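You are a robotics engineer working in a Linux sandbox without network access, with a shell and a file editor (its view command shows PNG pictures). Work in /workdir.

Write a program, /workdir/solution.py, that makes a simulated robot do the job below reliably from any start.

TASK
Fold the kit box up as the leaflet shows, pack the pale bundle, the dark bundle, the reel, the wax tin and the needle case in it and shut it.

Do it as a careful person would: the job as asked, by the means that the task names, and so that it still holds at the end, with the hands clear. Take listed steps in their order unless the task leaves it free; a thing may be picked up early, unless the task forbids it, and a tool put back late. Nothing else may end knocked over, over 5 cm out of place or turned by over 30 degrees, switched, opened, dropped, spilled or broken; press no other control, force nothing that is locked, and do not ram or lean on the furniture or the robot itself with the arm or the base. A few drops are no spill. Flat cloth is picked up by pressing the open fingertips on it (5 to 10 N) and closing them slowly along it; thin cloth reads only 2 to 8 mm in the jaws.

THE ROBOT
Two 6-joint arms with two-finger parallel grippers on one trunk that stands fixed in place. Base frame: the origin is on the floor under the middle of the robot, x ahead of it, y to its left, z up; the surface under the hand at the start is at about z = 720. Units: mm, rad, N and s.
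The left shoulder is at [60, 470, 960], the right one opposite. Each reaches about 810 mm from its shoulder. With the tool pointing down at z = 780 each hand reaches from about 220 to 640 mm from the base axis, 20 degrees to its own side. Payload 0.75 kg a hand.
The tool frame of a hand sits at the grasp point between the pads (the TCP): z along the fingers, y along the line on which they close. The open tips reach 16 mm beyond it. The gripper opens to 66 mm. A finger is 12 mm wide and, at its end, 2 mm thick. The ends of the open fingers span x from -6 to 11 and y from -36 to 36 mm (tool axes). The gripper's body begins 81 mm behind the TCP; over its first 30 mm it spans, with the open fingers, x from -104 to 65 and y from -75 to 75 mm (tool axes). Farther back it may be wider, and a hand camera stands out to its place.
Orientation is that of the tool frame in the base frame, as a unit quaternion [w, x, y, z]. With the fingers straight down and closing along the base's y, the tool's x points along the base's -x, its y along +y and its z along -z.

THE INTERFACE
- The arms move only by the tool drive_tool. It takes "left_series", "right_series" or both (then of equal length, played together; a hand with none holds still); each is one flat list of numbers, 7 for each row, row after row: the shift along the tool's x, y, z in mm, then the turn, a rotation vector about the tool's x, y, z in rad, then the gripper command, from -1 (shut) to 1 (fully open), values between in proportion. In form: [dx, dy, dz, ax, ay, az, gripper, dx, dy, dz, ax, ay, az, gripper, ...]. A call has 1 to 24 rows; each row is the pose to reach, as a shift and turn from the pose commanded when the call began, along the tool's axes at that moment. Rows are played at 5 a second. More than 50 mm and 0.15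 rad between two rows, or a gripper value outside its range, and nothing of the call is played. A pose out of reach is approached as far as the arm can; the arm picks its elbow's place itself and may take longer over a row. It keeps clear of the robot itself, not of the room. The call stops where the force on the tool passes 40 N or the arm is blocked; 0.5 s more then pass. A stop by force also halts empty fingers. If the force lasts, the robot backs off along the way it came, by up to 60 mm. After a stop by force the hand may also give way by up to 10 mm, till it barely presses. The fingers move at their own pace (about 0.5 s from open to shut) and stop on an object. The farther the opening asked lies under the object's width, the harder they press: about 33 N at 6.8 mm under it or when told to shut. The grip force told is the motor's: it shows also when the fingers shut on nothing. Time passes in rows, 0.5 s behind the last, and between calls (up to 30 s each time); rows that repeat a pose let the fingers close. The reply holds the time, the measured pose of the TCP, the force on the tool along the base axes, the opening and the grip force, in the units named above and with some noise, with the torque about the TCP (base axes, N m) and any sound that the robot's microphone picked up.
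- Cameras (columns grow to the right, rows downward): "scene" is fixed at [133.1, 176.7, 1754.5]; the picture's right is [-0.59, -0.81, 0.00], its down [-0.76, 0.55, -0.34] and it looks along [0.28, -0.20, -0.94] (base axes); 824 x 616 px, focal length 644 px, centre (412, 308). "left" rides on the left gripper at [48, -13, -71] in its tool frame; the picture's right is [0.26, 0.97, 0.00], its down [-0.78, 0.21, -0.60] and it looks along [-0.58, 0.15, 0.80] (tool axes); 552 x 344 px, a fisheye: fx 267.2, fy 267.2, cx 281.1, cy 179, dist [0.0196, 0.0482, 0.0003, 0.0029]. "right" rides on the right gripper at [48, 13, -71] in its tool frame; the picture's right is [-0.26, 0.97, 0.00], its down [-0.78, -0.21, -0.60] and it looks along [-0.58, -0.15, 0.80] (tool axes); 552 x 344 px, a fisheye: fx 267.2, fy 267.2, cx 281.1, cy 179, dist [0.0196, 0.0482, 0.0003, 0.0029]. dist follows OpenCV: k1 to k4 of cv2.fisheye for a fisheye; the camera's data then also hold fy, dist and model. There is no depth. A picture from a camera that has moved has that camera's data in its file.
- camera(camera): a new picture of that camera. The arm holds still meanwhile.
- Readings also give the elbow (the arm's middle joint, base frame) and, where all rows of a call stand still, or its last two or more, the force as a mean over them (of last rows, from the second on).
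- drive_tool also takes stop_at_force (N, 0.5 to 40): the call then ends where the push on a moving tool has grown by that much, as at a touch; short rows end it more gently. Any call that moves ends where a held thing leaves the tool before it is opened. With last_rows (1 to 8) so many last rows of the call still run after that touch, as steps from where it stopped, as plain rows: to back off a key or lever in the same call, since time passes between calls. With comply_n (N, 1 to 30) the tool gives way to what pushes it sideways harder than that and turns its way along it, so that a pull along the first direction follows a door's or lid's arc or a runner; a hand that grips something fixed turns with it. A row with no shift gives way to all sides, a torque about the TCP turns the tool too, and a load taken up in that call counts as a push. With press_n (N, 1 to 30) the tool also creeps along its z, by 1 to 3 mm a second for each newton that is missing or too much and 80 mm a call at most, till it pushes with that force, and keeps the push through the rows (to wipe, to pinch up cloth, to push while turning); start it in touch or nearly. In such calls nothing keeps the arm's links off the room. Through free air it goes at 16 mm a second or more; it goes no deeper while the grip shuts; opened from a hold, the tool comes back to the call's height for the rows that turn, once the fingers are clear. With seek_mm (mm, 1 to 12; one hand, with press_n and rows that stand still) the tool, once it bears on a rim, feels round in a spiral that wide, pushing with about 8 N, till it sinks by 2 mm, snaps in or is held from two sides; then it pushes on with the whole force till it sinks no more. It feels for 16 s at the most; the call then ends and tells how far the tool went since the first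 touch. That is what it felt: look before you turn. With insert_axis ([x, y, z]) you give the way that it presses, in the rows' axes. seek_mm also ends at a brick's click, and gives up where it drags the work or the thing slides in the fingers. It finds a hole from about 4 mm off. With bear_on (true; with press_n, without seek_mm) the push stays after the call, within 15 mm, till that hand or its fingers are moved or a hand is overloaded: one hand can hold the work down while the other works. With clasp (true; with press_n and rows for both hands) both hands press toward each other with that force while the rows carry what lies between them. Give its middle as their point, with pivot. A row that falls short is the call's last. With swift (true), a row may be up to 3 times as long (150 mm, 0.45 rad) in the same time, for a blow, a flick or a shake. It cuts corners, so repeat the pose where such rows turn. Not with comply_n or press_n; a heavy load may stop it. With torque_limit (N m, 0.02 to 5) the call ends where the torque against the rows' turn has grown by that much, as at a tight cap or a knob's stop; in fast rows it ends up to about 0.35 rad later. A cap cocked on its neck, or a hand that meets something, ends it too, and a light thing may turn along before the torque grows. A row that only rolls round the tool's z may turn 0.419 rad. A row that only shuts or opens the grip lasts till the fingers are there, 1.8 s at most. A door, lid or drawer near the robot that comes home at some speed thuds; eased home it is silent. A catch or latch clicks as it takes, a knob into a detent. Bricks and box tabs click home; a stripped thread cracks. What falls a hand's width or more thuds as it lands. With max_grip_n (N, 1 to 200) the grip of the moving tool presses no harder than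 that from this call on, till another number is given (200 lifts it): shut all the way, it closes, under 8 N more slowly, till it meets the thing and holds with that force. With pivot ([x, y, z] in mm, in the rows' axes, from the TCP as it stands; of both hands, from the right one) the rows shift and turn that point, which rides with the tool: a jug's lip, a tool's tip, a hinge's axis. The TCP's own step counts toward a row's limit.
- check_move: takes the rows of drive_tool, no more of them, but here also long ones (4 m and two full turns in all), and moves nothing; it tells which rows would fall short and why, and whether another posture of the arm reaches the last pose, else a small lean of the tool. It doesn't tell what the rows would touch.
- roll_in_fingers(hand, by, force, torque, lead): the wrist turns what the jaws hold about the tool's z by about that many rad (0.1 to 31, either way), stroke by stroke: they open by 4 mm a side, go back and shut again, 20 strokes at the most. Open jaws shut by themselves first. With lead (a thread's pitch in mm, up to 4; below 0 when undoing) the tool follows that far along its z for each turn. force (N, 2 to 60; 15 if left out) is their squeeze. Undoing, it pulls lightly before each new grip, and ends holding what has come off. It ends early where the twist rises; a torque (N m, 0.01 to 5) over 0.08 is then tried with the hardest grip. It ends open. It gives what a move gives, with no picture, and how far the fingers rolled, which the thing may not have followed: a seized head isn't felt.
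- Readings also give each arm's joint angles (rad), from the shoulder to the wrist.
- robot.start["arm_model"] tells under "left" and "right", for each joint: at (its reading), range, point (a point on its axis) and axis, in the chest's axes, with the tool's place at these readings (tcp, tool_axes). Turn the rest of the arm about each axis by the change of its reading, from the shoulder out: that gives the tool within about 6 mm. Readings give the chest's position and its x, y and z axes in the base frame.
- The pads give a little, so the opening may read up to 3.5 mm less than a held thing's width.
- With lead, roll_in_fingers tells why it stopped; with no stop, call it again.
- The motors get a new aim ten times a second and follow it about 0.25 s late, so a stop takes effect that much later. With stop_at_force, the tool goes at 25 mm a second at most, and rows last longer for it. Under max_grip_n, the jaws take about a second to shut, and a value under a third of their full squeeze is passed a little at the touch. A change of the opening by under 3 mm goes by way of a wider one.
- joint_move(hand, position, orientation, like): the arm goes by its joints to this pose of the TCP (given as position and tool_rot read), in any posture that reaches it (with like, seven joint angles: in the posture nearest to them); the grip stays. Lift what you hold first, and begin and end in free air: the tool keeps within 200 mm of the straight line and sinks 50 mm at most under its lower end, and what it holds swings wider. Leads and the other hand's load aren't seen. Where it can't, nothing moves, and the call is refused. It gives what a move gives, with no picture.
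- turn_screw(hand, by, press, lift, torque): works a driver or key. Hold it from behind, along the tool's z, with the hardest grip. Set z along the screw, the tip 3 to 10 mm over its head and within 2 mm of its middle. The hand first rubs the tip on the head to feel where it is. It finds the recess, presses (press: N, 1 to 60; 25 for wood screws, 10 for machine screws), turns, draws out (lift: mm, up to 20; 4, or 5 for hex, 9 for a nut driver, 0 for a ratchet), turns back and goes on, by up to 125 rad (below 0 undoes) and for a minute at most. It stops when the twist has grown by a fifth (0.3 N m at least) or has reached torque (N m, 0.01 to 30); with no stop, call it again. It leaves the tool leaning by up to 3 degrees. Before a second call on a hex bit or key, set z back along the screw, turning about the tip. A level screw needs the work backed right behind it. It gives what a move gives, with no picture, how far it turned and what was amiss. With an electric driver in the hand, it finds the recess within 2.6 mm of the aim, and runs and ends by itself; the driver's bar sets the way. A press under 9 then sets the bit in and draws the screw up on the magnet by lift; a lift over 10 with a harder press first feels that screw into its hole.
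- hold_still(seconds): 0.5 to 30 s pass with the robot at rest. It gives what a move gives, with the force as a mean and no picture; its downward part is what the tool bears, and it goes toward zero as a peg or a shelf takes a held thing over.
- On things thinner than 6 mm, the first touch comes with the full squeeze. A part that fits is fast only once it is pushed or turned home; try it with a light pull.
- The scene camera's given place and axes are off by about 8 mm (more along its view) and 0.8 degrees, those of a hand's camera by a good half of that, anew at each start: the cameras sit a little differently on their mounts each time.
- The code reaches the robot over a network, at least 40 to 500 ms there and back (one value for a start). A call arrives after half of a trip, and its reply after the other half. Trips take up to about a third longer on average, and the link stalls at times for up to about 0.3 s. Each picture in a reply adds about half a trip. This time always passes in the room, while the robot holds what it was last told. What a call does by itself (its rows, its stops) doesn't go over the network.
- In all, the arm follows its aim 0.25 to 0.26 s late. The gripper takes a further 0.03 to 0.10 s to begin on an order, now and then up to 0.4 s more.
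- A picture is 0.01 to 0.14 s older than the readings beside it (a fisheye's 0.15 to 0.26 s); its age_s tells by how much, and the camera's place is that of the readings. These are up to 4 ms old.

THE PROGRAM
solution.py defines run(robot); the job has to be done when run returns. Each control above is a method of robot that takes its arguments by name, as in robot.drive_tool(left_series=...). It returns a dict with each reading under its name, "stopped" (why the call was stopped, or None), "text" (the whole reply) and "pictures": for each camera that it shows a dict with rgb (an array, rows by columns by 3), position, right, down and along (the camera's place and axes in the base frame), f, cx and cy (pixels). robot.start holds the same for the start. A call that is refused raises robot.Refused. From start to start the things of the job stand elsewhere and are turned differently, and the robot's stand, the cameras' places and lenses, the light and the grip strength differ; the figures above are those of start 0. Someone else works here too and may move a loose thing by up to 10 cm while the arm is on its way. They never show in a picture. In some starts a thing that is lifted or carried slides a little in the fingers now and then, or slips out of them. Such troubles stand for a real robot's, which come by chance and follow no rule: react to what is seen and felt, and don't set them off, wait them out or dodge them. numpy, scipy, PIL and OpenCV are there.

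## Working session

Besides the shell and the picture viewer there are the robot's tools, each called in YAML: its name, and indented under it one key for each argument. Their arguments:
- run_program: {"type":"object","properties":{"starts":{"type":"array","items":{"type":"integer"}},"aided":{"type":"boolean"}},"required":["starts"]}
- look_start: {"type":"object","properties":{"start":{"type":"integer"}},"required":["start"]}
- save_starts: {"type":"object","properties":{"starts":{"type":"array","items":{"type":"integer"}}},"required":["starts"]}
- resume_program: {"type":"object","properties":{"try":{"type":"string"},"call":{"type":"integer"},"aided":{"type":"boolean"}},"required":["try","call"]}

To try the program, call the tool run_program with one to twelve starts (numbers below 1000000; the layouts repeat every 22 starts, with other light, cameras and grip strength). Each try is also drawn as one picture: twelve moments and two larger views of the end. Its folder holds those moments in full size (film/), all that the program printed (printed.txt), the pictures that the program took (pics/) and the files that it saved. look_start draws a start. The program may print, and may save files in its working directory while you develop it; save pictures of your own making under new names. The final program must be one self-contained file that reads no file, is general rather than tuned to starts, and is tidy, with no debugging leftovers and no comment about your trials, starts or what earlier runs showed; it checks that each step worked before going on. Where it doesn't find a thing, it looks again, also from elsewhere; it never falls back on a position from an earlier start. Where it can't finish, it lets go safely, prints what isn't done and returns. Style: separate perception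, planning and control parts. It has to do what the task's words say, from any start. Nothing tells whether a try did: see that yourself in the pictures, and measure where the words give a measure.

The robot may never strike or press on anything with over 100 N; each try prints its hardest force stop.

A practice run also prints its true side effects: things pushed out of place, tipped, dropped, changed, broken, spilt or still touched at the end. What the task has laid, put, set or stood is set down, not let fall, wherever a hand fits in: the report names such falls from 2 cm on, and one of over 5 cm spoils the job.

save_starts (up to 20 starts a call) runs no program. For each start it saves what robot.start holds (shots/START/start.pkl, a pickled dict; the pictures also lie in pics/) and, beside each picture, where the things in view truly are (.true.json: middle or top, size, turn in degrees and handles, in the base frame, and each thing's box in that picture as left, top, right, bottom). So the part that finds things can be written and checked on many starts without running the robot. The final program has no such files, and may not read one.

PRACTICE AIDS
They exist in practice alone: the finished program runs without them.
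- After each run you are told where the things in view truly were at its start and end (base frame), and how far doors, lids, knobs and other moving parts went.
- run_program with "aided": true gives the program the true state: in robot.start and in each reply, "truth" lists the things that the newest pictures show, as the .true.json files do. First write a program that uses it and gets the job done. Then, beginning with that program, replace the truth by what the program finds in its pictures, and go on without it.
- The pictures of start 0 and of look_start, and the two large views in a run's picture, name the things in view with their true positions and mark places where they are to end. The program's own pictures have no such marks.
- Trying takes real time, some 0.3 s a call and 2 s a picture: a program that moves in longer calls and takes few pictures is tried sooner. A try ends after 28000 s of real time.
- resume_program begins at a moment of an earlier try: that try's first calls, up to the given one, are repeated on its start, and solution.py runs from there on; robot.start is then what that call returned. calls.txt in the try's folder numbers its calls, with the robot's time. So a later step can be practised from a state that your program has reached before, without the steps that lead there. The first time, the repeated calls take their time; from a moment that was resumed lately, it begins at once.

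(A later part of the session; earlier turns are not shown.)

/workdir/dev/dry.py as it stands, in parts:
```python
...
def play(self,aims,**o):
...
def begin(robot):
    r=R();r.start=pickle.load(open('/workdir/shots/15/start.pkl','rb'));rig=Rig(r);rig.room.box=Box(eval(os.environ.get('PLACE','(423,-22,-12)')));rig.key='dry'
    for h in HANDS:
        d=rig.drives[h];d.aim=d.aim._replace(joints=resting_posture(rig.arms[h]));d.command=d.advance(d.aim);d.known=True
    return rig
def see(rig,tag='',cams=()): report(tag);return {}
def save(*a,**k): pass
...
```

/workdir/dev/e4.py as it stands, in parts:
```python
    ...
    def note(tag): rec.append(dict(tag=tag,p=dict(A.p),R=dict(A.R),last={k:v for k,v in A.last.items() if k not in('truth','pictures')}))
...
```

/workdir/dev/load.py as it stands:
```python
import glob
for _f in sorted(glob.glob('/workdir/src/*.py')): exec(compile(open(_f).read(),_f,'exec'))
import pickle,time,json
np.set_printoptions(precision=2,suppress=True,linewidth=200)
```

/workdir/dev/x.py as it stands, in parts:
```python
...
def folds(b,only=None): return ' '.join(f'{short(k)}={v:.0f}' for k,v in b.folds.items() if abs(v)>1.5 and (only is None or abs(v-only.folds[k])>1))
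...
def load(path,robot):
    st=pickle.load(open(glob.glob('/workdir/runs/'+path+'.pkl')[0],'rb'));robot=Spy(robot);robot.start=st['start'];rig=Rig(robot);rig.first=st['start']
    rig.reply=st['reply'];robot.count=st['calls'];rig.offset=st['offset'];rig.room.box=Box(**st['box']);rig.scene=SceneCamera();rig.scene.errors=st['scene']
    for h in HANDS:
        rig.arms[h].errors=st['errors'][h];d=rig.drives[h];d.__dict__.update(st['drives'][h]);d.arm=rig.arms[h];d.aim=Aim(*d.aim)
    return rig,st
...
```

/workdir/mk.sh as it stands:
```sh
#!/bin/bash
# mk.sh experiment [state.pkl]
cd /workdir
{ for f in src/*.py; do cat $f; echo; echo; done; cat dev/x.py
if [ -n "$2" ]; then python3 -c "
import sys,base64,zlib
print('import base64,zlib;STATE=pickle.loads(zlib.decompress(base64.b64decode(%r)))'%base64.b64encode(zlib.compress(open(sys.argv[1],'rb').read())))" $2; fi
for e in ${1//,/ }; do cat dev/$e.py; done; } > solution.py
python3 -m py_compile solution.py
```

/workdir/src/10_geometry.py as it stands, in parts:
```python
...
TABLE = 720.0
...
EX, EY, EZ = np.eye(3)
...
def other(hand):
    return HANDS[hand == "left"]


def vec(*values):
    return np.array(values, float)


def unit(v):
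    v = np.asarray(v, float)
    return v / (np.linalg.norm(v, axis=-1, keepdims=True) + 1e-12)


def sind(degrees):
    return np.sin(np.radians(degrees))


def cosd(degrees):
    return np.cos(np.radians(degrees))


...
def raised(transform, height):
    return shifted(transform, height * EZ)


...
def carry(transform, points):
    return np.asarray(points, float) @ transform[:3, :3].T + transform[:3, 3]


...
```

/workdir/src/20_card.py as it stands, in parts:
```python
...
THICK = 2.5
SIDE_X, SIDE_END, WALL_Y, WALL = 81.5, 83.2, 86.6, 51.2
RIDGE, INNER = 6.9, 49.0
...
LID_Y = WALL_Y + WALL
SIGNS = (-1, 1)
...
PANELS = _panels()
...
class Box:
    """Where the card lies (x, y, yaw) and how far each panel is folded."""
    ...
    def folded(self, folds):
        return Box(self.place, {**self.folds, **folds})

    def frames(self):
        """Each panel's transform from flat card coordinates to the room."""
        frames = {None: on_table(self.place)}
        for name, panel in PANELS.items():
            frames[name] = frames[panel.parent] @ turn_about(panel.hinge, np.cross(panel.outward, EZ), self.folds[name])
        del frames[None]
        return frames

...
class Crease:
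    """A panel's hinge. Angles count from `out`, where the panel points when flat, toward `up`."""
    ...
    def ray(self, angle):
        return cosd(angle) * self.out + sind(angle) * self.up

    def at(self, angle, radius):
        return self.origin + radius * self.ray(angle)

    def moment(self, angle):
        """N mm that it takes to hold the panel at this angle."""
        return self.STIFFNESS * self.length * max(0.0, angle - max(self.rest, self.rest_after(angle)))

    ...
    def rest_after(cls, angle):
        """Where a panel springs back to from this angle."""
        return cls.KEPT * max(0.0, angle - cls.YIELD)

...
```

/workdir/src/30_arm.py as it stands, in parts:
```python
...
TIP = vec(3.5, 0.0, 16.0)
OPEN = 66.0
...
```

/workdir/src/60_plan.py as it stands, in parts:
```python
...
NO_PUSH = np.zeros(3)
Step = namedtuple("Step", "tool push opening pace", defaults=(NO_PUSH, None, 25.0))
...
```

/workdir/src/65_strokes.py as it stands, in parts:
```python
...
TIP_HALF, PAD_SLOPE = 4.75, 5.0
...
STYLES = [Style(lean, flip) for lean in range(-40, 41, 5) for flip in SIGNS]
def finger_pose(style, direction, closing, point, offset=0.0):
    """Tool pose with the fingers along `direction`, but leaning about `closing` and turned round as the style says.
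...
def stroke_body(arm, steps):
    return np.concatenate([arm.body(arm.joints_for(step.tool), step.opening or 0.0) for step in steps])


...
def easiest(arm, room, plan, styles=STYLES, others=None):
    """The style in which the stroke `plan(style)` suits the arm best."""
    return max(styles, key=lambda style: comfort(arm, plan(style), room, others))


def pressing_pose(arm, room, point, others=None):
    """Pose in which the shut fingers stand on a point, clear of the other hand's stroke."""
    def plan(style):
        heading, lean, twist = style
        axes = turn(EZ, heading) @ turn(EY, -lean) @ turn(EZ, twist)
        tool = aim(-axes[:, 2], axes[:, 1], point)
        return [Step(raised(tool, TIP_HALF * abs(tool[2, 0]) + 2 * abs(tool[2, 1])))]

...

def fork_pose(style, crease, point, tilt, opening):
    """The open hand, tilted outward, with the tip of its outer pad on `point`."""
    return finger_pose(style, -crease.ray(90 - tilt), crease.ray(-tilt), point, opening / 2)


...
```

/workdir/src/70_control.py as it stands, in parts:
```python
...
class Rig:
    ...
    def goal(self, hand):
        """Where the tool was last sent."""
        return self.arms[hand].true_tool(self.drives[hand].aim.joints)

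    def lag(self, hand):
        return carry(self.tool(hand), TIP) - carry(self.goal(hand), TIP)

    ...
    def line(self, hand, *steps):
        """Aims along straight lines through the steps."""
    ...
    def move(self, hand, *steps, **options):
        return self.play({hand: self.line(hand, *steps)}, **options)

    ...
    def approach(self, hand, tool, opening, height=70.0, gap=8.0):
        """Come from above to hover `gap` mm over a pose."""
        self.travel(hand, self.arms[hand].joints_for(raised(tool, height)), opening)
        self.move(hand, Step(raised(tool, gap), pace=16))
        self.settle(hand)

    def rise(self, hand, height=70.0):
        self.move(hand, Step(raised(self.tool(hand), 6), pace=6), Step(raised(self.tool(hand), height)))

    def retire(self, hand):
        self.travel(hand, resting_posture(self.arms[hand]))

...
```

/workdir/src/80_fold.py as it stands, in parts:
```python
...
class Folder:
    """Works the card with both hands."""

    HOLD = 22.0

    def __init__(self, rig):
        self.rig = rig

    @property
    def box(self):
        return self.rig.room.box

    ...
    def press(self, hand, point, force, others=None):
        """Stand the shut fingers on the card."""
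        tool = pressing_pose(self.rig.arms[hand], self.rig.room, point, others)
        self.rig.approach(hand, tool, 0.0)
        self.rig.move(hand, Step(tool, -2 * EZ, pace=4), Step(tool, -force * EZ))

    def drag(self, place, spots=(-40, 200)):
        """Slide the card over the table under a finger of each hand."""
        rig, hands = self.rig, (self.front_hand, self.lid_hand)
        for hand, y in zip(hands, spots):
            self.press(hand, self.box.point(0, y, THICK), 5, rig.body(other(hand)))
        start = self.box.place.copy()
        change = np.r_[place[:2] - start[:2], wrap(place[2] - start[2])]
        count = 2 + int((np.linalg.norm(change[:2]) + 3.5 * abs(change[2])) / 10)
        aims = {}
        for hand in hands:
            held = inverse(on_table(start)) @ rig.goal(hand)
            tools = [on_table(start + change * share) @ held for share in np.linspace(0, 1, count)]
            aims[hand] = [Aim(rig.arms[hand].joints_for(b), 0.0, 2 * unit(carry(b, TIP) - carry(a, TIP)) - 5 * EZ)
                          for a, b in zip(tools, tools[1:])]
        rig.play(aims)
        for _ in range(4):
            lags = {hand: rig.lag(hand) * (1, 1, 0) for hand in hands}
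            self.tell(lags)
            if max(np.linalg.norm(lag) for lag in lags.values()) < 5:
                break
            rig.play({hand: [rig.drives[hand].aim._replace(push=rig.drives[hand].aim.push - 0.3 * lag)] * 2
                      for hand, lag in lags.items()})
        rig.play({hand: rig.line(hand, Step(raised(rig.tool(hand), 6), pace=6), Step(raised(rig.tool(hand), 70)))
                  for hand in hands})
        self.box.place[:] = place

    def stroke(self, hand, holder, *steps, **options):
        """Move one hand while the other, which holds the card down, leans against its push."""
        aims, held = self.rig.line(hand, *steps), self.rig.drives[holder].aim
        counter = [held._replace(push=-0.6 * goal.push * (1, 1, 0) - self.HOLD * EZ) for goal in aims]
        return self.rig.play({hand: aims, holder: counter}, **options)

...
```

```bash
cd /workdir; python3 - <<'E'
p='src/65_strokes.py';s=open(p).read()
s=s[:s.index('def fork_pose')]+'''FORK_TILT, PRELOAD, LIFT = 6.0, 11.0, 42.0


def fork_step(style, crease, point, push=NO_PUSH, opening=OPEN, pace=7):
    """The open hand, tilted outward a little, with the tip of its outer pad on `point`."""
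    tool = finger_pose(style, -crease.ray(90 - FORK_TILT), crease.ray(-FORK_TILT), point, opening / 2)
    return Step(tool, push, opening, pace)


def hook_step(style, crease, edge, gap, height, push=NO_PUSH):
    """The outer pad stands `gap` outside a panel's edge, its tip `height` over the table."""
    return fork_step(style, crease, vec(*edge[:2], TABLE + height) + gap * crease.out, push, pace=4)


def lift_steps(style, crease, preload):
    """The outer pad carries a panel's edge up by friction."""
    return [fork_step(style, crease, crease.at(angle, crease.reach) - THICK / 2 * crease.ray(angle + 90),
                      crease.moment(angle) / crease.reach * crease.ray(angle + 90)
                      - preload * (1 - angle / 100) * crease.ray(angle)) for angle in np.linspace(0, LIFT, 5)[1:]]


def sweep_step(style, crease, angle):
    """The outer pad holds the panel at this angle: first by its edge, later by its face."""
    overlap = crease.reach * np.interp(angle, (20, 70, 120, 150), (0.22, 0.29, 0.29, 0.25))
    pad, face = 90 - FORK_TILT - PAD_SLOPE, crease.ray(angle + 90)
    point = crease.at(angle, crease.reach) - overlap * crease.ray(max(angle, pad)) - THICK / 2 * face
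    point[2] = max(point[2], TABLE + 2)
    lever = crease.reach - (overlap if angle > pad else 0)
    push = crease.moment(angle) / lever * face - np.interp(angle, (40, 80), (4, 2)) * crease.ray(angle)
    return fork_step(style, crease, point, push, np.interp(angle, (45, 115), (OPEN, 26)))


def ear_steps(style, box, name, overfold):
    """The inner finger takes an ear round its crease; then the jaws squeeze it against the side wall."""
    crease, radius = Crease(box, name), 40.0
    inward, side = unit(crease.up * (1, 1, 0)), Crease(box, PANELS[name].parent)
    hinge = crease.origin + side.ray(side.rest) * 2

    def step(along, inside, push=NO_PUSH, opening=None):
        opening = np.clip(inside + 24, 8, OPEN) if opening is None else opening
        point = hinge + along * crease.out + inside * inward
        return Step(finger_pose(style, -EZ, inward, point, opening / 2), push, opening, 8)

    def round_to(angle, force):
        way = cosd(angle) * inward - sind(angle) * crease.out
        return step(radius * cosd(angle), radius * sind(angle), force * way)

    first = crease.rest - 38
    circle = [round_to(angle, crease.moment(angle + 15) / radius) for angle in np.linspace(first, 135, 9)]
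    gap = 45 * np.tan(np.radians(180 - overfold)) + 1.5
    squeeze = [step(-radius, gap + 8, opening=gap + 16), step(-radius, gap, opening=gap), step(-radius, gap, opening=gap)]
    return circle, squeeze, [round_to(angle, 0) for angle in (135, 110, 85, 60)]


def inner_wall_point(box, folds, radius):
    """A point on the inner wall's outer face, `radius` from its crease, when front, ridge and inner wall have these folds."""
    frame = box.folded(dict(zip(("front", "ridge", "inner"), folds))).frames()["inner"]
    return carry(frame, vec(0, -LID_Y - RIDGE - radius, 0))


def raise_front_steps(style, box):
    """The outer pad carries the inner wall's edge up till the front wall stands."""
    crease, inward = Crease(box, "front"), box.way(0, 1)
    table = (((10, 5, 4), 49, 4, 1.5), ((22, 9, 8), 48, 4, 1.5), ((40, 15, 13), 44, 4, 1), ((58, 22, 19), 38, 4, 0),
             ((75, 29, 26), 35, 4, -1), ((88, 38, 35), 34, 4, -4))
    return [fork_step(style, crease, inner_wall_point(box, folds, radius), push * inward + lift * EZ,
                      OPEN if folds[0] < 50 else 30, 12) for folds, radius, push, lift in table]


def roll_over_steps(style, box):
    """The inner finger takes the inner wall over the ears; the outer one comes down behind the front wall."""
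    inward, front = box.way(0, 1), box.point(0, -WALL_Y - THICK / 2)

    def step(point, behind, push, sink):
        opening = np.clip((point - front) @ inward + behind, 8, OPEN)
        return Step(finger_pose(style, -EZ, inward, point, opening / 2), push * inward - sink * EZ, opening, 7)

    now = [box.folds[name] for name in ("front", "ridge", "inner")]
    start = inner_wall_point(box, now, 28)
    start -= inward * (18 + max(0, (start - inner_wall_point(box, now, INNER)) @ inward))
    table = (((62, 24, 21), 24, 2, 0), ((78, 31, 28), 24, 4, 1), ((89, 40, 37), 24, 4, 5), ((90, 52, 50), 24, 2, 8),
             ((90, 63, 61), 22, 0, 9), ((90, 72, 70), 10, 3, 9), ((90, 80, 80), 2, 6, 7))
    over = [step(start, 24, 0, 0)] + [step(inner_wall_point(box, folds, 29), *row) for folds, *row in table]
    return over, step(inner_wall_point(box, (90, 90, 90), 33), 0, 7, 4)
'''
open(p,'w').write(s)

p='src/80_fold.py';s=open(p).read()
s=s.replace("HOLD = 22.0","HOLD, DRAG = 20.0, 12.0").replace("THICK), 5, rig.body","THICK), self.DRAG, rig.body").replace("2 * unit(carry(b, TIP) - carry(a, TIP)) - 5 * EZ","4 * unit(carry(b, TIP) - carry(a, TIP)) - self.DRAG * EZ").replace("            self.tell(lags)\n","").replace("-0.6 * goal.push","-0.5 * goal.push")
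s=s[:s.index('    def stroke(')]+'''    def stroke(self, hand, *steps, **options):
        """Move one hand while the other, which holds the card down, leans against its push."""
        aims, held = self.rig.line(hand, *steps), self.rig.drives[other(hand)].aim
        counter = [held._replace(push=-0.5 * goal.push * (1, 1, 0) - self.HOLD * EZ) for goal in aims]
        return self.rig.play({hand: aims, other(hand): counter}, **options)

    def follow(self, hand, steps, stages, tag=''):
        """Play a stroke in stages, pushing harder or less hard by how far the hand trails or leads."""
        correction = np.zeros(3)
        for stage in np.array_split(np.arange(len(steps)), stages):
            self.stroke(hand, *[steps[k]._replace(push=steps[k].push + correction) for k in stage])
            self.note(f'{tag} {stage[-1]}', hand)
            correction = np.clip(correction - 0.3 * self.rig.lag(hand), -4, 4)

    def team_up(self, hand, plan, spot):
        """Bring one hand over the start of its stroke and stand the other on the spot; gives the stroke's style."""
        rig, holder = self.rig, other(hand)
        guess = pressing_pose(rig.arms[holder], rig.room, spot)
        style = easiest(rig.arms[hand], rig.room, plan, STYLES, stroke_body(rig.arms[holder], [Step(guess)]))
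        self.tell(style)
        steps = plan(style)
        rig.approach(hand, steps[0].tool, steps[0].opening)
        lifted = [step._replace(tool=raised(step.tool, 60)) for step in steps[-1:]]
        self.press(holder, spot, self.HOLD, stroke_body(rig.arms[hand], steps + lifted))
        return style

    def let_go(self, hand):
        self.rig.rise(hand, 60)
        self.rig.rise(other(hand), 60)
        self.rig.retire(other(hand))

    def catch_edge(self, hand, style, crease, edge, preload, steps):
        """Press the outer pad against an edge that lies flat and carry it along the steps; tells whether it came."""
        for attempt in range(3):
            inward = -(preload + attempt) * crease.out
            self.rig.move(hand, hook_step(style, crease, edge, 6, 0, -5 * EZ), max_grip_n=200)
            self.stroke(hand, hook_step(style, crease, edge, -1, 0, inward - 6 * EZ),
                        hook_step(style, crease, edge, -1, 0, inward - 10 * EZ))
            self.note('hooked', hand)
            self.stroke(hand, *steps)
            self.note('lifted', hand)
            held = self.rig.lag(hand) @ crease.out > -20
            over = hook_step(style, crease, edge, 8, 8)
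            self.stroke(hand, Step(raised(self.rig.goal(hand), 0 if held else 15), pace=12),
                        Step(raised(over.tool, 25), pace=12), over._replace(pace=12))
            if held:
                return True
        return False

    def sweep(self, hand, crease, angle, spot):
        """Lift a panel by its edge and carry it over to this angle, the other hand holding its neighbour down."""
        edge = crease.at(crease.rest, crease.reach)
        height = max(2, edge[2] - TABLE - 14)
        style = self.team_up(hand, lambda style: [hook_step(style, crease, edge, 6, height)] + [
            sweep_step(style, crease, value) for value in (70, 110, angle)], spot)
        if crease.rest < 12:
            if not self.catch_edge(hand, style, crease, edge, PRELOAD, lift_steps(style, crease, PRELOAD)):
                return self.let_go(hand)
            crease.rest = crease.rest_after(LIFT)
        self.rig.move(hand, hook_step(style, crease, edge, 6, height))
        self.follow(hand, [sweep_step(style, crease, value) for value in np.linspace(crease.rest, angle, 12)], 4)
        crease.rest = crease.rest_after(angle)
        back = [sweep_step(style, crease, value) for value in np.linspace(angle, crease.rest - 10, 5)[1:]]
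        self.stroke(hand, *[step._replace(pace=10) for step in back[:-1]], back[-1]._replace(push=NO_PUSH))
        self.let_go(hand)

    def fold_ear(self, hand, name, overfold, spot):
        style = self.team_up(hand, lambda style: sum(ear_steps(style, self.box, name, overfold)[:2], []), spot)
        circle, squeeze, back = ear_steps(style, self.box, name, overfold)
        self.follow(hand, circle, 3)
        self.stroke(hand, *squeeze, squeeze[-1], max_grip_n=200)
        self.note('squeezed', hand)
        self.stroke(hand, *back)
        self.let_go(hand)

    def raise_front(self, hand, spot):
        crease = Crease(self.box, "front")
        edge = inner_wall_point(self.box, [self.box.folds[name] for name in ("front", "ridge", "inner")], INNER)
        style = self.team_up(hand, lambda style: [hook_step(style, crease, edge, 6, 2)]
                             + raise_front_steps(style, self.box), spot)
        steps = raise_front_steps(style, self.box)
        if self.catch_edge(hand, style, crease, edge, 6, steps[:3]):
            self.rig.move(hand, hook_step(style, crease, edge, 6, 14))
            self.follow(hand, [step._replace(tool=raised(step.tool, -10 * (k < 3))) for k, step in enumerate(steps)][1:], 3)
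            self.stroke(hand, *[step._replace(push=NO_PUSH) for step in steps[-2:1:-1]])
        self.let_go(hand)

    def roll_over(self, hand, spot):
        style = self.team_up(hand, lambda style: roll_over_steps(style, self.box)[0], spot)
        over, home = roll_over_steps(style, self.box)
        self.follow(hand, over, 7)
        self.stroke(hand, home, *[home._replace(opening=0.0)] * 5, max_grip_n=200)
        self.note('squeezed', hand)
        self.stroke(hand, *[home._replace(opening=30.0, push=NO_PUSH)] * 3)
        self.note('opened', hand)
        self.let_go(hand)
'''
open(p,'w').write(s)
E
cat > dev/e12.py <<'E'
def guess(rig,name,v):
    if rig.key=='dry': rig.room.box.folds[name]=v
def run(robot):
    if robot: rig,st=load('020_start13/s1',robot);rig.key=''
    else: rig=begin(robot);rig.room.box=Box((390,0,0),{('side',-1):74,('side',1):76})
    f=Folder(rig)
    for end,h,y in(('front ear','right',45),('back ear','left',-45)):
        for s in SIGNS:
            f.fold_ear(h,(end,s),163,f.box.point(0,y,THICK));guess(rig,(end,s),90);see(rig,'ear',(h,'scene'))
        rig.retire(h)
    save('s2',rig)
    f.raise_front('right',f.box.point(0,30,THICK))
    for n,v in(('front',45),('ridge',15),('inner',13)): guess(rig,n,v)
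    see(rig,'front',('right','scene'));save('s3',rig)
    f.roll_over('right',f.box.point(0,45,THICK));see(rig,'rolled',('right','scene'));rig.retire('right');see(rig,'end');save('s4',rig)
E
python3 dev/dry.py e12;./mk.sh e12
```

```text
   Style(lean=40, flip=1)
ear          {'step': 0.65, 'marginr': (0.23, 4), 'hands': 79, 'roomr': 17, 'marginl': (0.34, 1), 'rooml': 42} t=30
   Style(lean=-35, flip=-1)
ear          {'step': 0.66, 'marginr': (0.28, 1), 'hands': 84, 'roomr': 38, 'marginl': (0.34, 1), 'rooml': 42} t=58
   Style(lean=-10, flip=1)
ear          {'step': 0.74, 'marginr': (0.35, 1), 'hands': 45, 'roomr': 18, 'marginl': (0.35, 4), 'rooml': 22} t=91
   Style(lean=30, flip=1)
ear          {'step': 0.71, 'marginl': (0.27, 1), 'hands': 67, 'rooml': 42, 'marginr': (0.35, 1), 'roomr': 37} t=124
   Style(lean=-25, flip=-1)
front        {'step': 0.72, 'marginl': (0.21, 4), 'hands': 20, 'rooml': 27, 'marginr': (0.07, 1), 'roomr': 35} t=173
   Style(lean=-10, flip=1)
rolled       {'step': 0.71, 'marginr': (0.4, 1), 'hands': 51, 'roomr': 21, 'marginl': (0.35, 1), 'rooml': 29} t=204
end          {'step': 0.62, 'marginr': (0.59, 1), 'hands': 339, 'roomr': 96} t=208
```

```bash
cd /workdir; ls; wc -l src/* dev/*.py; cat mk.sh; cat dev/e12.py
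```

```text
__pycache__
cal
dev
mk.sh
pics
runs
shots
solution.py
src
start0
tmp
   111 src/10_geometry.py
   150 src/20_card.py
   155 src/30_arm.py
   221 src/40_vision.py
    82 src/60_plan.py
   140 src/65_strokes.py
   179 src/70_control.py
   151 src/80_fold.py
    15 dev/cal1.py
    25 dev/cal2.py
    10 dev/cal3.py
    31 dev/cal4.py
    40 dev/cal5.py
    18 dev/cal6.py
    18 dev/cal7.py
    31 dev/dry.py
    21 dev/e1.py
    29 dev/e10.py
    29 dev/e11.py
    15 dev/e12.py
    20 dev/e2.py
    28 dev/e3.py
    21 dev/e4.py
    18 dev/e5.py
    22 dev/e6.py
    23 dev/e7.py
    18 dev/e8.py
    19 dev/e9.py
    20 dev/fing.py
    37 dev/fing2.py
    14 dev/geo.py
    14 dev/kin0.py
    11 dev/leaf.py
    81 dev/lib0.py
     4 dev/load.py
     8 dev/off.py
    19 dev/ortho.py
     7 dev/p1.py
    22 dev/srv.py
    22 dev/srv2.py
    14 dev/srv3.py
    13 dev/t1.py
    19 dev/t2.py
    22 dev/tcal.py
    29 dev/tile.py
    65 dev/v0.py
    85 dev/x.py
  2146 total
#!/bin/bash
# mk.sh experiment [state.pkl]
cd /workdir
{ for f in src/*.py; do cat $f; echo; echo; done; cat dev/x.py
if [ -n "$2" ]; then python3 -c "
import sys,base64,zlib
print('import base64,zlib;STATE=pickle.loads(zlib.decompress(base64.b64decode(%r)))'%base64.b64encode(zlib.compress(open(sys.argv[1],'rb').read())))" $2; fi
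for e in ${1//,/ }; do cat dev/$e.py; done; } > solution.py
python3 -m py_compile solution.py
def guess(rig,name,v):
    if rig.key=='dry': rig.room.box.folds[name]=v
def run(robot):
    if robot: rig,st=load('020_start13/s1',robot);rig.key=''
    else: rig=begin(robot);rig.room.box=Box((390,0,0),{('side',-1):74,('side',1):76})
    f=Folder(rig)
    for end,h,y in(('front ear','right',45),('back ear','left',-45)):
        for s in SIGNS:
            f.fold_ear(h,(end,s),163,f.box.point(0,y,THICK));guess(rig,(end,s),90);see(rig,'ear',(h,'scene'))
        rig.retire(h)
    save('s2',rig)
    f.raise_front('right',f.box.point(0,30,THICK))
    for n,v in(('front',45),('ridge',15),('inner',13)): guess(rig,n,v)
    see(rig,'front',('right','scene'));save('s3',rig)
    f.roll_over('right',f.box.point(0,45,THICK));see(rig,'rolled',('right','scene'));rig.retire('right');see(rig,'end');save('s4',rig)
```

```bash
cd /workdir; cat src/10_geometry.py src/20_card.py src/30_arm.py
```

```text
"""Fold the kit box as its leaflet shows, pack the five things and shut it.

Units are mm, N and degrees unless a name says otherwise; joint angles are in rad.
Poses are 4 x 4 matrices.
"""
import itertools
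from collections import namedtuple

import cv2
import numpy as np
from scipy.spatial.transform import Rotation


# ======================================================================================
# Geometry
# ======================================================================================

TABLE = 720.0
HANDS = ("left", "right")
EX, EY, EZ = np.eye(3)


class Trouble(Exception):
    """A step did not work and cannot be put right."""


def other(hand):
    return HANDS[hand == "left"]


def vec(*values):
    return np.array(values, float)


def unit(v):
    v = np.asarray(v, float)
    return v / (np.linalg.norm(v, axis=-1, keepdims=True) + 1e-12)


def sind(degrees):
    return np.sin(np.radians(degrees))


def cosd(degrees):
    return np.cos(np.radians(degrees))


def wrap(degrees, period=360.0):
    return (degrees + period / 2) % period - period / 2


def spin(rotation_vector):
    return cv2.Rodrigues(np.asarray(rotation_vector, float))[0]


def turn(axis, degrees):
    return spin(unit(axis) * np.radians(degrees))


def rotation_vector(rotation):
    return Rotation.from_matrix(rotation).as_rotvec()


def pose(rotation=np.eye(3), position=(0, 0, 0)):
    result = np.eye(4)
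    result[:3, :3], result[:3, 3] = rotation, position
    return result


def turn_about(point, axis, degrees):
    rotation = turn(axis, degrees)
    return pose(rotation, point - rotation @ point)


def shifted(transform, shift):
    return pose(position=shift) @ transform


def raised(transform, height):
    return shifted(transform, height * EZ)


def part_of(step, share):
    return pose(spin(rotation_vector(step[:3, :3]) * share), step[:3, 3] * share)


def nudge(six):
    """Pose of a shift (first three numbers) and a turn in degrees (last three)."""
    return pose(spin(np.radians(six[3:])), six[:3])


def carry(transform, points):
    return np.asarray(points, float) @ transform[:3, :3].T + transform[:3, 3]


def inverse(transform):
    return np.linalg.inv(transform)


def twists(transform):
    """Motions (columns: speed at the origin, turn) of a frame per mm along and per degree about its axes."""
    axes, origin = transform[:3, :3], transform[:3, 3]
    turns = np.radians(axes)
    return np.block([[axes, np.cross(origin, turns.T).T], [np.zeros((3, 3)), turns]])


def on_table(place):
    """Pose of something that lies on the table at (x, y, yaw)."""
    return pose(turn(EZ, place[2]), (place[0], place[1], TABLE))


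# ======================================================================================
# The card: its panels as they lie flat (x across, y toward the lid, origin under the floor's middle)
# ======================================================================================

THICK = 2.5
SIDE_X, SIDE_END, WALL_Y, WALL = 81.5, 83.2, 86.6, 51.2
RIDGE, INNER = 6.9, 49.0
LID_X, LID, WING, FLAP = 77.0, 162.8, 43.5, 42.0
LID_Y = WALL_Y + WALL
SIGNS = (-1, 1)

Panel = namedtuple("Panel", "parent hinge outward outline")


def _panels():
    def whole(half):
        return half + [(-x, y) for x, y in reversed(half)]

    top, inner, tip = -LID_Y, -LID_Y - RIDGE, LID_Y + LID
    panels = {
        "floor": (None, (0, 0), (0, 1), whole([(SIDE_X, -WALL_Y), (SIDE_X, WALL_Y)])),
        "front": ("floor", (0, -WALL_Y), (0, -1), whole([(83.5, top), (83.5, -WALL_Y)])),
        "ridge": ("front", (0, top), (0, -1), whole([(79.3, inner), (79.3, top)])),
        "inner": ("ridge", (0, inner), (0, -1), whole([(76, inner - INNER), (79.3, inner)])),
        "back": ("floor", (0, WALL_Y), (0, 1), whole([(SIDE_X, WALL_Y), (SIDE_X, LID_Y)])),
        "lid": ("back", (0, LID_Y), (0, 1), whole([(LID_X, LID_Y), (LID_X, tip)])),
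        "flap": ("lid", (0, tip), (0, 1), whole([(73, tip), (60.3, tip + FLAP)])),
    }
    for s in SIGNS:
        pairs = {
            "side": ("floor", (SIDE_X, 0), (1, 0),
                     [(SIDE_X, -SIDE_END), (133, -SIDE_END), (133, SIDE_END), (SIDE_X, SIDE_END)]),
            "front ear": (("side", s), (108, -SIDE_END), (0, -1),
                          [(85, -142.5), (120.3, -142.5), (131.5, -123), (131.5, -SIDE_END), (85, -SIDE_END)]),
            "back ear": (("side", s), (108, SIDE_END), (0, 1),
                         [(85, SIDE_END), (131.5, SIDE_END), (131.5, 121), (120, 141), (85, 141)]),
            "wing": ("lid", (LID_X, 220), (1, 0),
                     [(LID_X, 143), (91, 149), (104, 163), (120.5, 190), (120.5, 275), (LID_X, 292.5)]),
            "tab": ("inner", (45, inner - INNER), (0, -1),
                    [(30, -196.4), (59, -196.4), (61, inner - INNER), (28, inner - INNER)]),
        }
        for name, (parent, hinge, outward, outline) in pairs.items():
            panels[name, s] = (parent, (s * hinge[0], hinge[1]), (s * outward[0], outward[1]),
                               [(s * x, y) for x, y in outline[::s]])
    return {name: Panel(parent, vec(*hinge, THICK / 2), vec(*outward, 0), np.array(outline, float))
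            for name, (parent, hinge, outward, outline) in panels.items()}


PANELS = _panels()


def _rim(panel, step=5.0):
    """Points along a panel's outline, with the outward direction at each."""
    points, normals = [], []
    for a, b in zip(panel.outline, np.roll(panel.outline, -1, axis=0)):
        length = np.linalg.norm(b - a)
        if length > 12:
            along = (b - a) / length
            for distance in np.linspace(3, length - 3, int(length / step)):
                points.append((*(a + along * distance), THICK / 2))
                normals.append((along[1], -along[0], 0))
    return np.array(points), np.array(normals)


RIMS = {name: _rim(panel) for name, panel in PANELS.items()}


class Box:
    """Where the card lies (x, y, yaw) and how far each panel is folded."""

    def __init__(self, place, folds=()):
        self.place = np.array(place, float)
        self.folds = dict.fromkeys(PANELS, 0.0)
        self.folds.update(folds)

    def folded(self, folds):
        return Box(self.place, {**self.folds, **folds})

    def frames(self):
        """Each panel's transform from flat card coordinates to the room."""
        frames = {None: on_table(self.place)}
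        for name, panel in PANELS.items():
            frames[name] = frames[panel.parent] @ turn_about(panel.hinge, np.cross(panel.outward, EZ), self.folds[name])
        del frames[None]
        return frames

    def first_hit(self, eye, points, frames=None):
        """Distance from the eye to the card along the ray through each point; inf where it misses."""
        nearest = np.full(len(points), np.inf)
        rays = unit(points - eye)
        for name, frame in (frames or self.frames()).items():
            start, local = carry(inverse(frame), eye), rays @ frame[:3, :3]
            distance = (THICK / 2 - start[2]) / np.where(abs(local[:, 2]) < 1e-6, 1e-6, local[:, 2])
            spot = start[:2] + local[:, :2] * distance[:, None]
            outline = PANELS[name].outline
            edges, offsets = np.roll(outline, -1, axis=0) - outline, spot[:, None] - outline
            inside = (edges[:, 0] * offsets[..., 1] >= edges[:, 1] * offsets[..., 0]).all(1) & (distance > 0)
            nearest = np.where(inside, np.minimum(nearest, distance), nearest)
        return nearest

    def distance(self, points):
        """Distance of each point from the card."""
        nearest = np.full(len(points), np.inf)
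        for name, frame in self.frames().items():
            local, outline = carry(inverse(frame), points), PANELS[name].outline
            edges, offsets = np.roll(outline, -1, axis=0) - outline, local[:, None, :2] - outline
            inside = (edges[:, 0] * offsets[..., 1] >= edges[:, 1] * offsets[..., 0]).all(1)
            shares = np.clip((offsets * edges).sum(2) / (edges * edges).sum(1), 0, 1)
            beside = np.where(inside, 0, np.linalg.norm(offsets - shares[..., None] * edges, axis=2).min(1))
            nearest = np.minimum(nearest, np.hypot(beside, local[:, 2] - THICK / 2) - THICK / 2)
        return nearest

    def point(self, x, y, z=0.0):
        return carry(on_table(self.place), vec(x, y, z))

    def way(self, x, y, z=0.0):
        return turn(EZ, self.place[2]) @ vec(x, y, z)


class Crease:
    """A panel's hinge. Angles count from `out`, where the panel points when flat, toward `up`."""

    YIELD, KEPT, STIFFNESS = 13.0, 0.6, 0.06

    def __init__(self, box, name):
        panel = PANELS[name]
        frame = box.frames()[panel.parent]
        self.origin, self.out, self.up = carry(frame, panel.hinge), frame[:3, :3] @ panel.outward, frame[:3, 2]
        self.along, self.rest = np.cross(self.out, self.up), box.folds[name]
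        self.reach = ((panel.outline - panel.hinge[:2]) @ panel.outward[:2]).max()
        self.length = np.ptp(panel.outline @ np.cross(panel.outward, EZ)[:2])

    def ray(self, angle):
        return cosd(angle) * self.out + sind(angle) * self.up

    def at(self, angle, radius):
        return self.origin + radius * self.ray(angle)

    def moment(self, angle):
        """N mm that it takes to hold the panel at this angle."""
        return self.STIFFNESS * self.length * max(0.0, angle - max(self.rest, self.rest_after(angle)))

    @classmethod
    def rest_after(cls, angle):
        """Where a panel springs back to from this angle."""
        return cls.KEPT * max(0.0, angle - cls.YIELD)

    @classmethod
    def overfold_for(cls, rest):
        return rest / cls.KEPT + cls.YIELD
# ======================================================================================
# The arms: kinematics, and how the true arm differs from its readings
# ======================================================================================

TIP = vec(3.5, 0.0, 16.0)
OPEN = 66.0
USED_JOINTS = [0, 1, 3, 4, 5, 6]


def reported_pose(reply, hand):
    w, x, y, z = reply[hand + "_tool_rot"]
    return pose(Rotation.from_quat([x, y, z, w]).as_matrix(), reply[hand + "_position"])


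def aim(direction, closing, point, at=TIP):
    """Tool pose with the fingers along `direction`, closing along `closing`, and the tool's point `at` on `point`."""
    z = unit(direction)
    y = unit(closing - z * (z @ closing))
    axes = np.stack([np.cross(y, z), y, z], axis=1)
    return pose(axes, point - axes @ at)


def camera_pose(picture):
    axes = np.stack([picture["right"], picture["down"], picture["along"]], axis=1)
    return pose(Rotation.from_matrix(axes).as_matrix(), picture["position"])


def hand_balls(side):
    """Balls (x, y, z, radius) that cover the shut hand, and how each moves along y per mm of opening."""
    balls = []
    for s in SIGNS:
        for depth, count in ((2, 3), (7, 3), (14, 3), (24, 3), (37, 2), (54, 2), (76, 2)):
            radius = 1.5 + 0.165 * depth
            balls += [(x, s * (0.09 * depth + radius - 0.5), 16 - depth, radius, s / 2)
                      for x in np.linspace(radius - 1.25 - 0.36 * min(depth, 60), 8.25 + 0.2 * depth - radius, count)]
    balls += [(x, y, -96, 16, 0) for x in (-10, 10) for y in np.linspace(-64, 64, 7)]
    balls += [(0, 0, z, 31, 0) for z in (-125, -150, -175, -200)]
    balls += [(x, y, z, 17, 0) for x, z in ((-90, -108), (-72, -118), (-97, -122), (-45, -125)) for y in (-11, 11)]
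    balls += [(54, -13 * side, -78, 13, 0), (36, -13 * side, -92, 12, 0)]
    return np.array(balls)[:, :4], np.array(balls)[:, 4:] * (0, 1, 0, 0)


class Arm:
    """Joints: heading, lean of the upper arm from upright, bend of the elbow, and the wrist's roll, pitch and spin.

    `errors` holds the joints' zero errors (degrees), then a nudge of the shoulder and one of the camera's mount.
    """

    SPREAD = vec(1, 1, 1, 2.5, 2.5, 3, 6, 6, 5, 0.4, 0.4, 0.4, 4, 4, 4, 0.5, 0.5, 0.5)
    TOOL_AXES = pose(np.array([[0, 0, 1], [0, 1, 0], [-1, 0, 0]]))
    LOW = vec(-3.0, -1.55, 0.25, -2.95, 0.2, -2.95)
    HIGH = vec(3.0, 1.36, 2.8, 2.95, 2.1, 2.95)
    MASSES = ((1, (0, 0, 208), 0.79), (2, (105, 0, 0), 0.32), (3, (-48, 0, 0), 0.41), (4, (47, 0, 0), 0.115),
              (5, (90, 0, 15), 0.7))

    def __init__(self, hand, start):
        model = start["arm_model"][hand]
        points = np.array(model["point"])[USED_JOINTS]
        self.side = 1 if hand == "left" else -1
        self.shoulder = points[1] + start["chest position"]
        self.upper, self.fore, self.hand = (np.linalg.norm(a - b) for a, b in (
            (points[2], points[1]), (points[4], points[2]), (points[4], model["tcp"])))
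        self.mount = inverse(reported_pose(start, hand)) @ camera_pose(start["pictures"][hand])
        self.errors = np.zeros(18)
        self.balls, self.spread = hand_balls(self.side)

    def links(self, q):
        """Frames at the six joints and at the tool, as the robot believes them."""
        steps = ((EZ, q[0], self.shoulder), (EY, q[1], 0 * EX), (EY, q[2] - np.pi / 2, self.upper * EZ),
                 (EX, q[3], self.fore * EX), (EY, q[4], 0 * EX), (EX, q[5], 0 * EX))
        frames = list(itertools.accumulate((pose(spin(axis * angle), shift) for axis, angle, shift in steps), np.matmul))
        return frames + [frames[-1] @ pose(position=self.hand * EX) @ self.TOOL_AXES]

    @staticmethod
    def joint_axes(frames):
        return np.array([frame[:3, k] for frame, k in zip(frames, (2, 1, 1, 0, 1, 0))])

    def solve(self, tool, near=None):
        """Joint angles for a believed tool pose; the wrist's pitch is positive unless `near` is closer to its twin."""
        wrist = tool[:3, 3] - self.hand * tool[:3, 2] - self.shoulder
        span = np.linalg.norm(wrist)
        lift, bend = np.arccos(np.clip([
            (self.upper ** 2 + span ** 2 - self.fore ** 2) / (2 * self.upper * span),
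            (span ** 2 - self.upper ** 2 - self.fore ** 2) / (2 * self.upper * self.fore)], -1, 1))
        heading, lean = np.arctan2(wrist[1], wrist[0]), np.arccos(wrist[2] / span) - lift
        m = (spin(EZ * heading) @ spin(EY * (lean + bend - np.pi / 2))).T @ tool[:3, :3] @ self.TOOL_AXES[:3, :3].T
        q = vec(heading, lean, bend, np.arctan2(m[1, 0], -m[2, 0]), np.arccos(np.clip(m[0, 0], -1, 1)),
                np.arctan2(m[0, 1], m[0, 2]))
        if near is None:
            return q
        twins = np.array([q, q * [1, 1, 1, 1, -1, 1] + [0, 0, 0, np.pi, 0, np.pi]])
        twins = near + wrap(twins - near, 2 * np.pi)
        return twins[np.argmin(abs(twins - near).sum(1))]

    def seat(self):
        return pose(position=self.shoulder) @ nudge(self.errors[6:12]) @ pose(position=-self.shoulder)

    def true_links(self, q):
        seat = self.seat()
        return [seat @ frame for frame in self.links(q + np.radians(self.errors[:6]))]

    def true_tool(self, q):
        return self.true_links(q)[-1]

    def true_mount(self):
        return pose(position=self.errors[12:15]) @ self.mount @ nudge(np.r_[0, 0, 0, self.errors[15:]])

    def joints_for(self, tool, near=None):
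        """The readings at which the true tool has this pose."""
        zero = np.radians(self.errors[:6])
        return self.solve(inverse(self.seat()) @ tool, None if near is None else near + zero) - zero

    def margin(self, q):
        """How far (rad) the nearest joint is from the end of its comfortable range."""
        return min((q - self.LOW).min(), (self.HIGH - q).min())

    def body(self, q, opening):
        """Balls (x, y, z, radius) that cover the hand and the forearm."""
        frames, balls = self.true_links(q), self.balls + opening * self.spread
        forearm = np.linspace(frames[4][:3, 3], frames[2][:3, 3], 9)[1:]
        return np.r_[np.c_[carry(frames[-1], balls[:, :3]), balls[:, 3]], np.c_[forearm, np.full(8, 32)]]

    def torques(self, frames, point, force):
        """Joint torques (N m) of a force at a point of the hand."""
        levers = point - np.array([frame[:3, 3] for frame in frames[:6]])
        return (np.cross(levers, force) * self.joint_axes(frames)).sum(1) / 1000

    def weight(self, frames):
        """Joint torques of the arm's own weight."""
        total = np.zeros(6)
        for link, offset, mass in self.MASSES:
            total[:link + 1] += self.torques(frames, carry(frames[link], offset), -9.81 * mass * EZ)[:link + 1]
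        return total

    def true_camera(self, reported):
        """True pose of the hand's camera from the reported one, and its motion per unit of each error."""
        frames = self.true_links(self.solve(reported @ inverse(self.mount)))
        camera = frames[-1] @ self.true_mount()
        turns = np.radians(self.joint_axes(frames))
        joints = np.r_[np.cross([frame[:3, 3] for frame in frames[:6]], turns).T, turns.T]
        seat = twists(pose(position=frames[0][:3, 3]))
        return camera, np.c_[joints, seat, twists(frames[-1])[:, :3], twists(camera)[:, 3:]]


class SceneCamera:
    SPREAD = vec(8, 8, 14, 0.8, 0.8, 0.8)

    def __init__(self):
        self.errors = np.zeros(6)

    def true_camera(self, reported):
        camera = reported @ nudge(self.errors)
        return camera, twists(camera)
```

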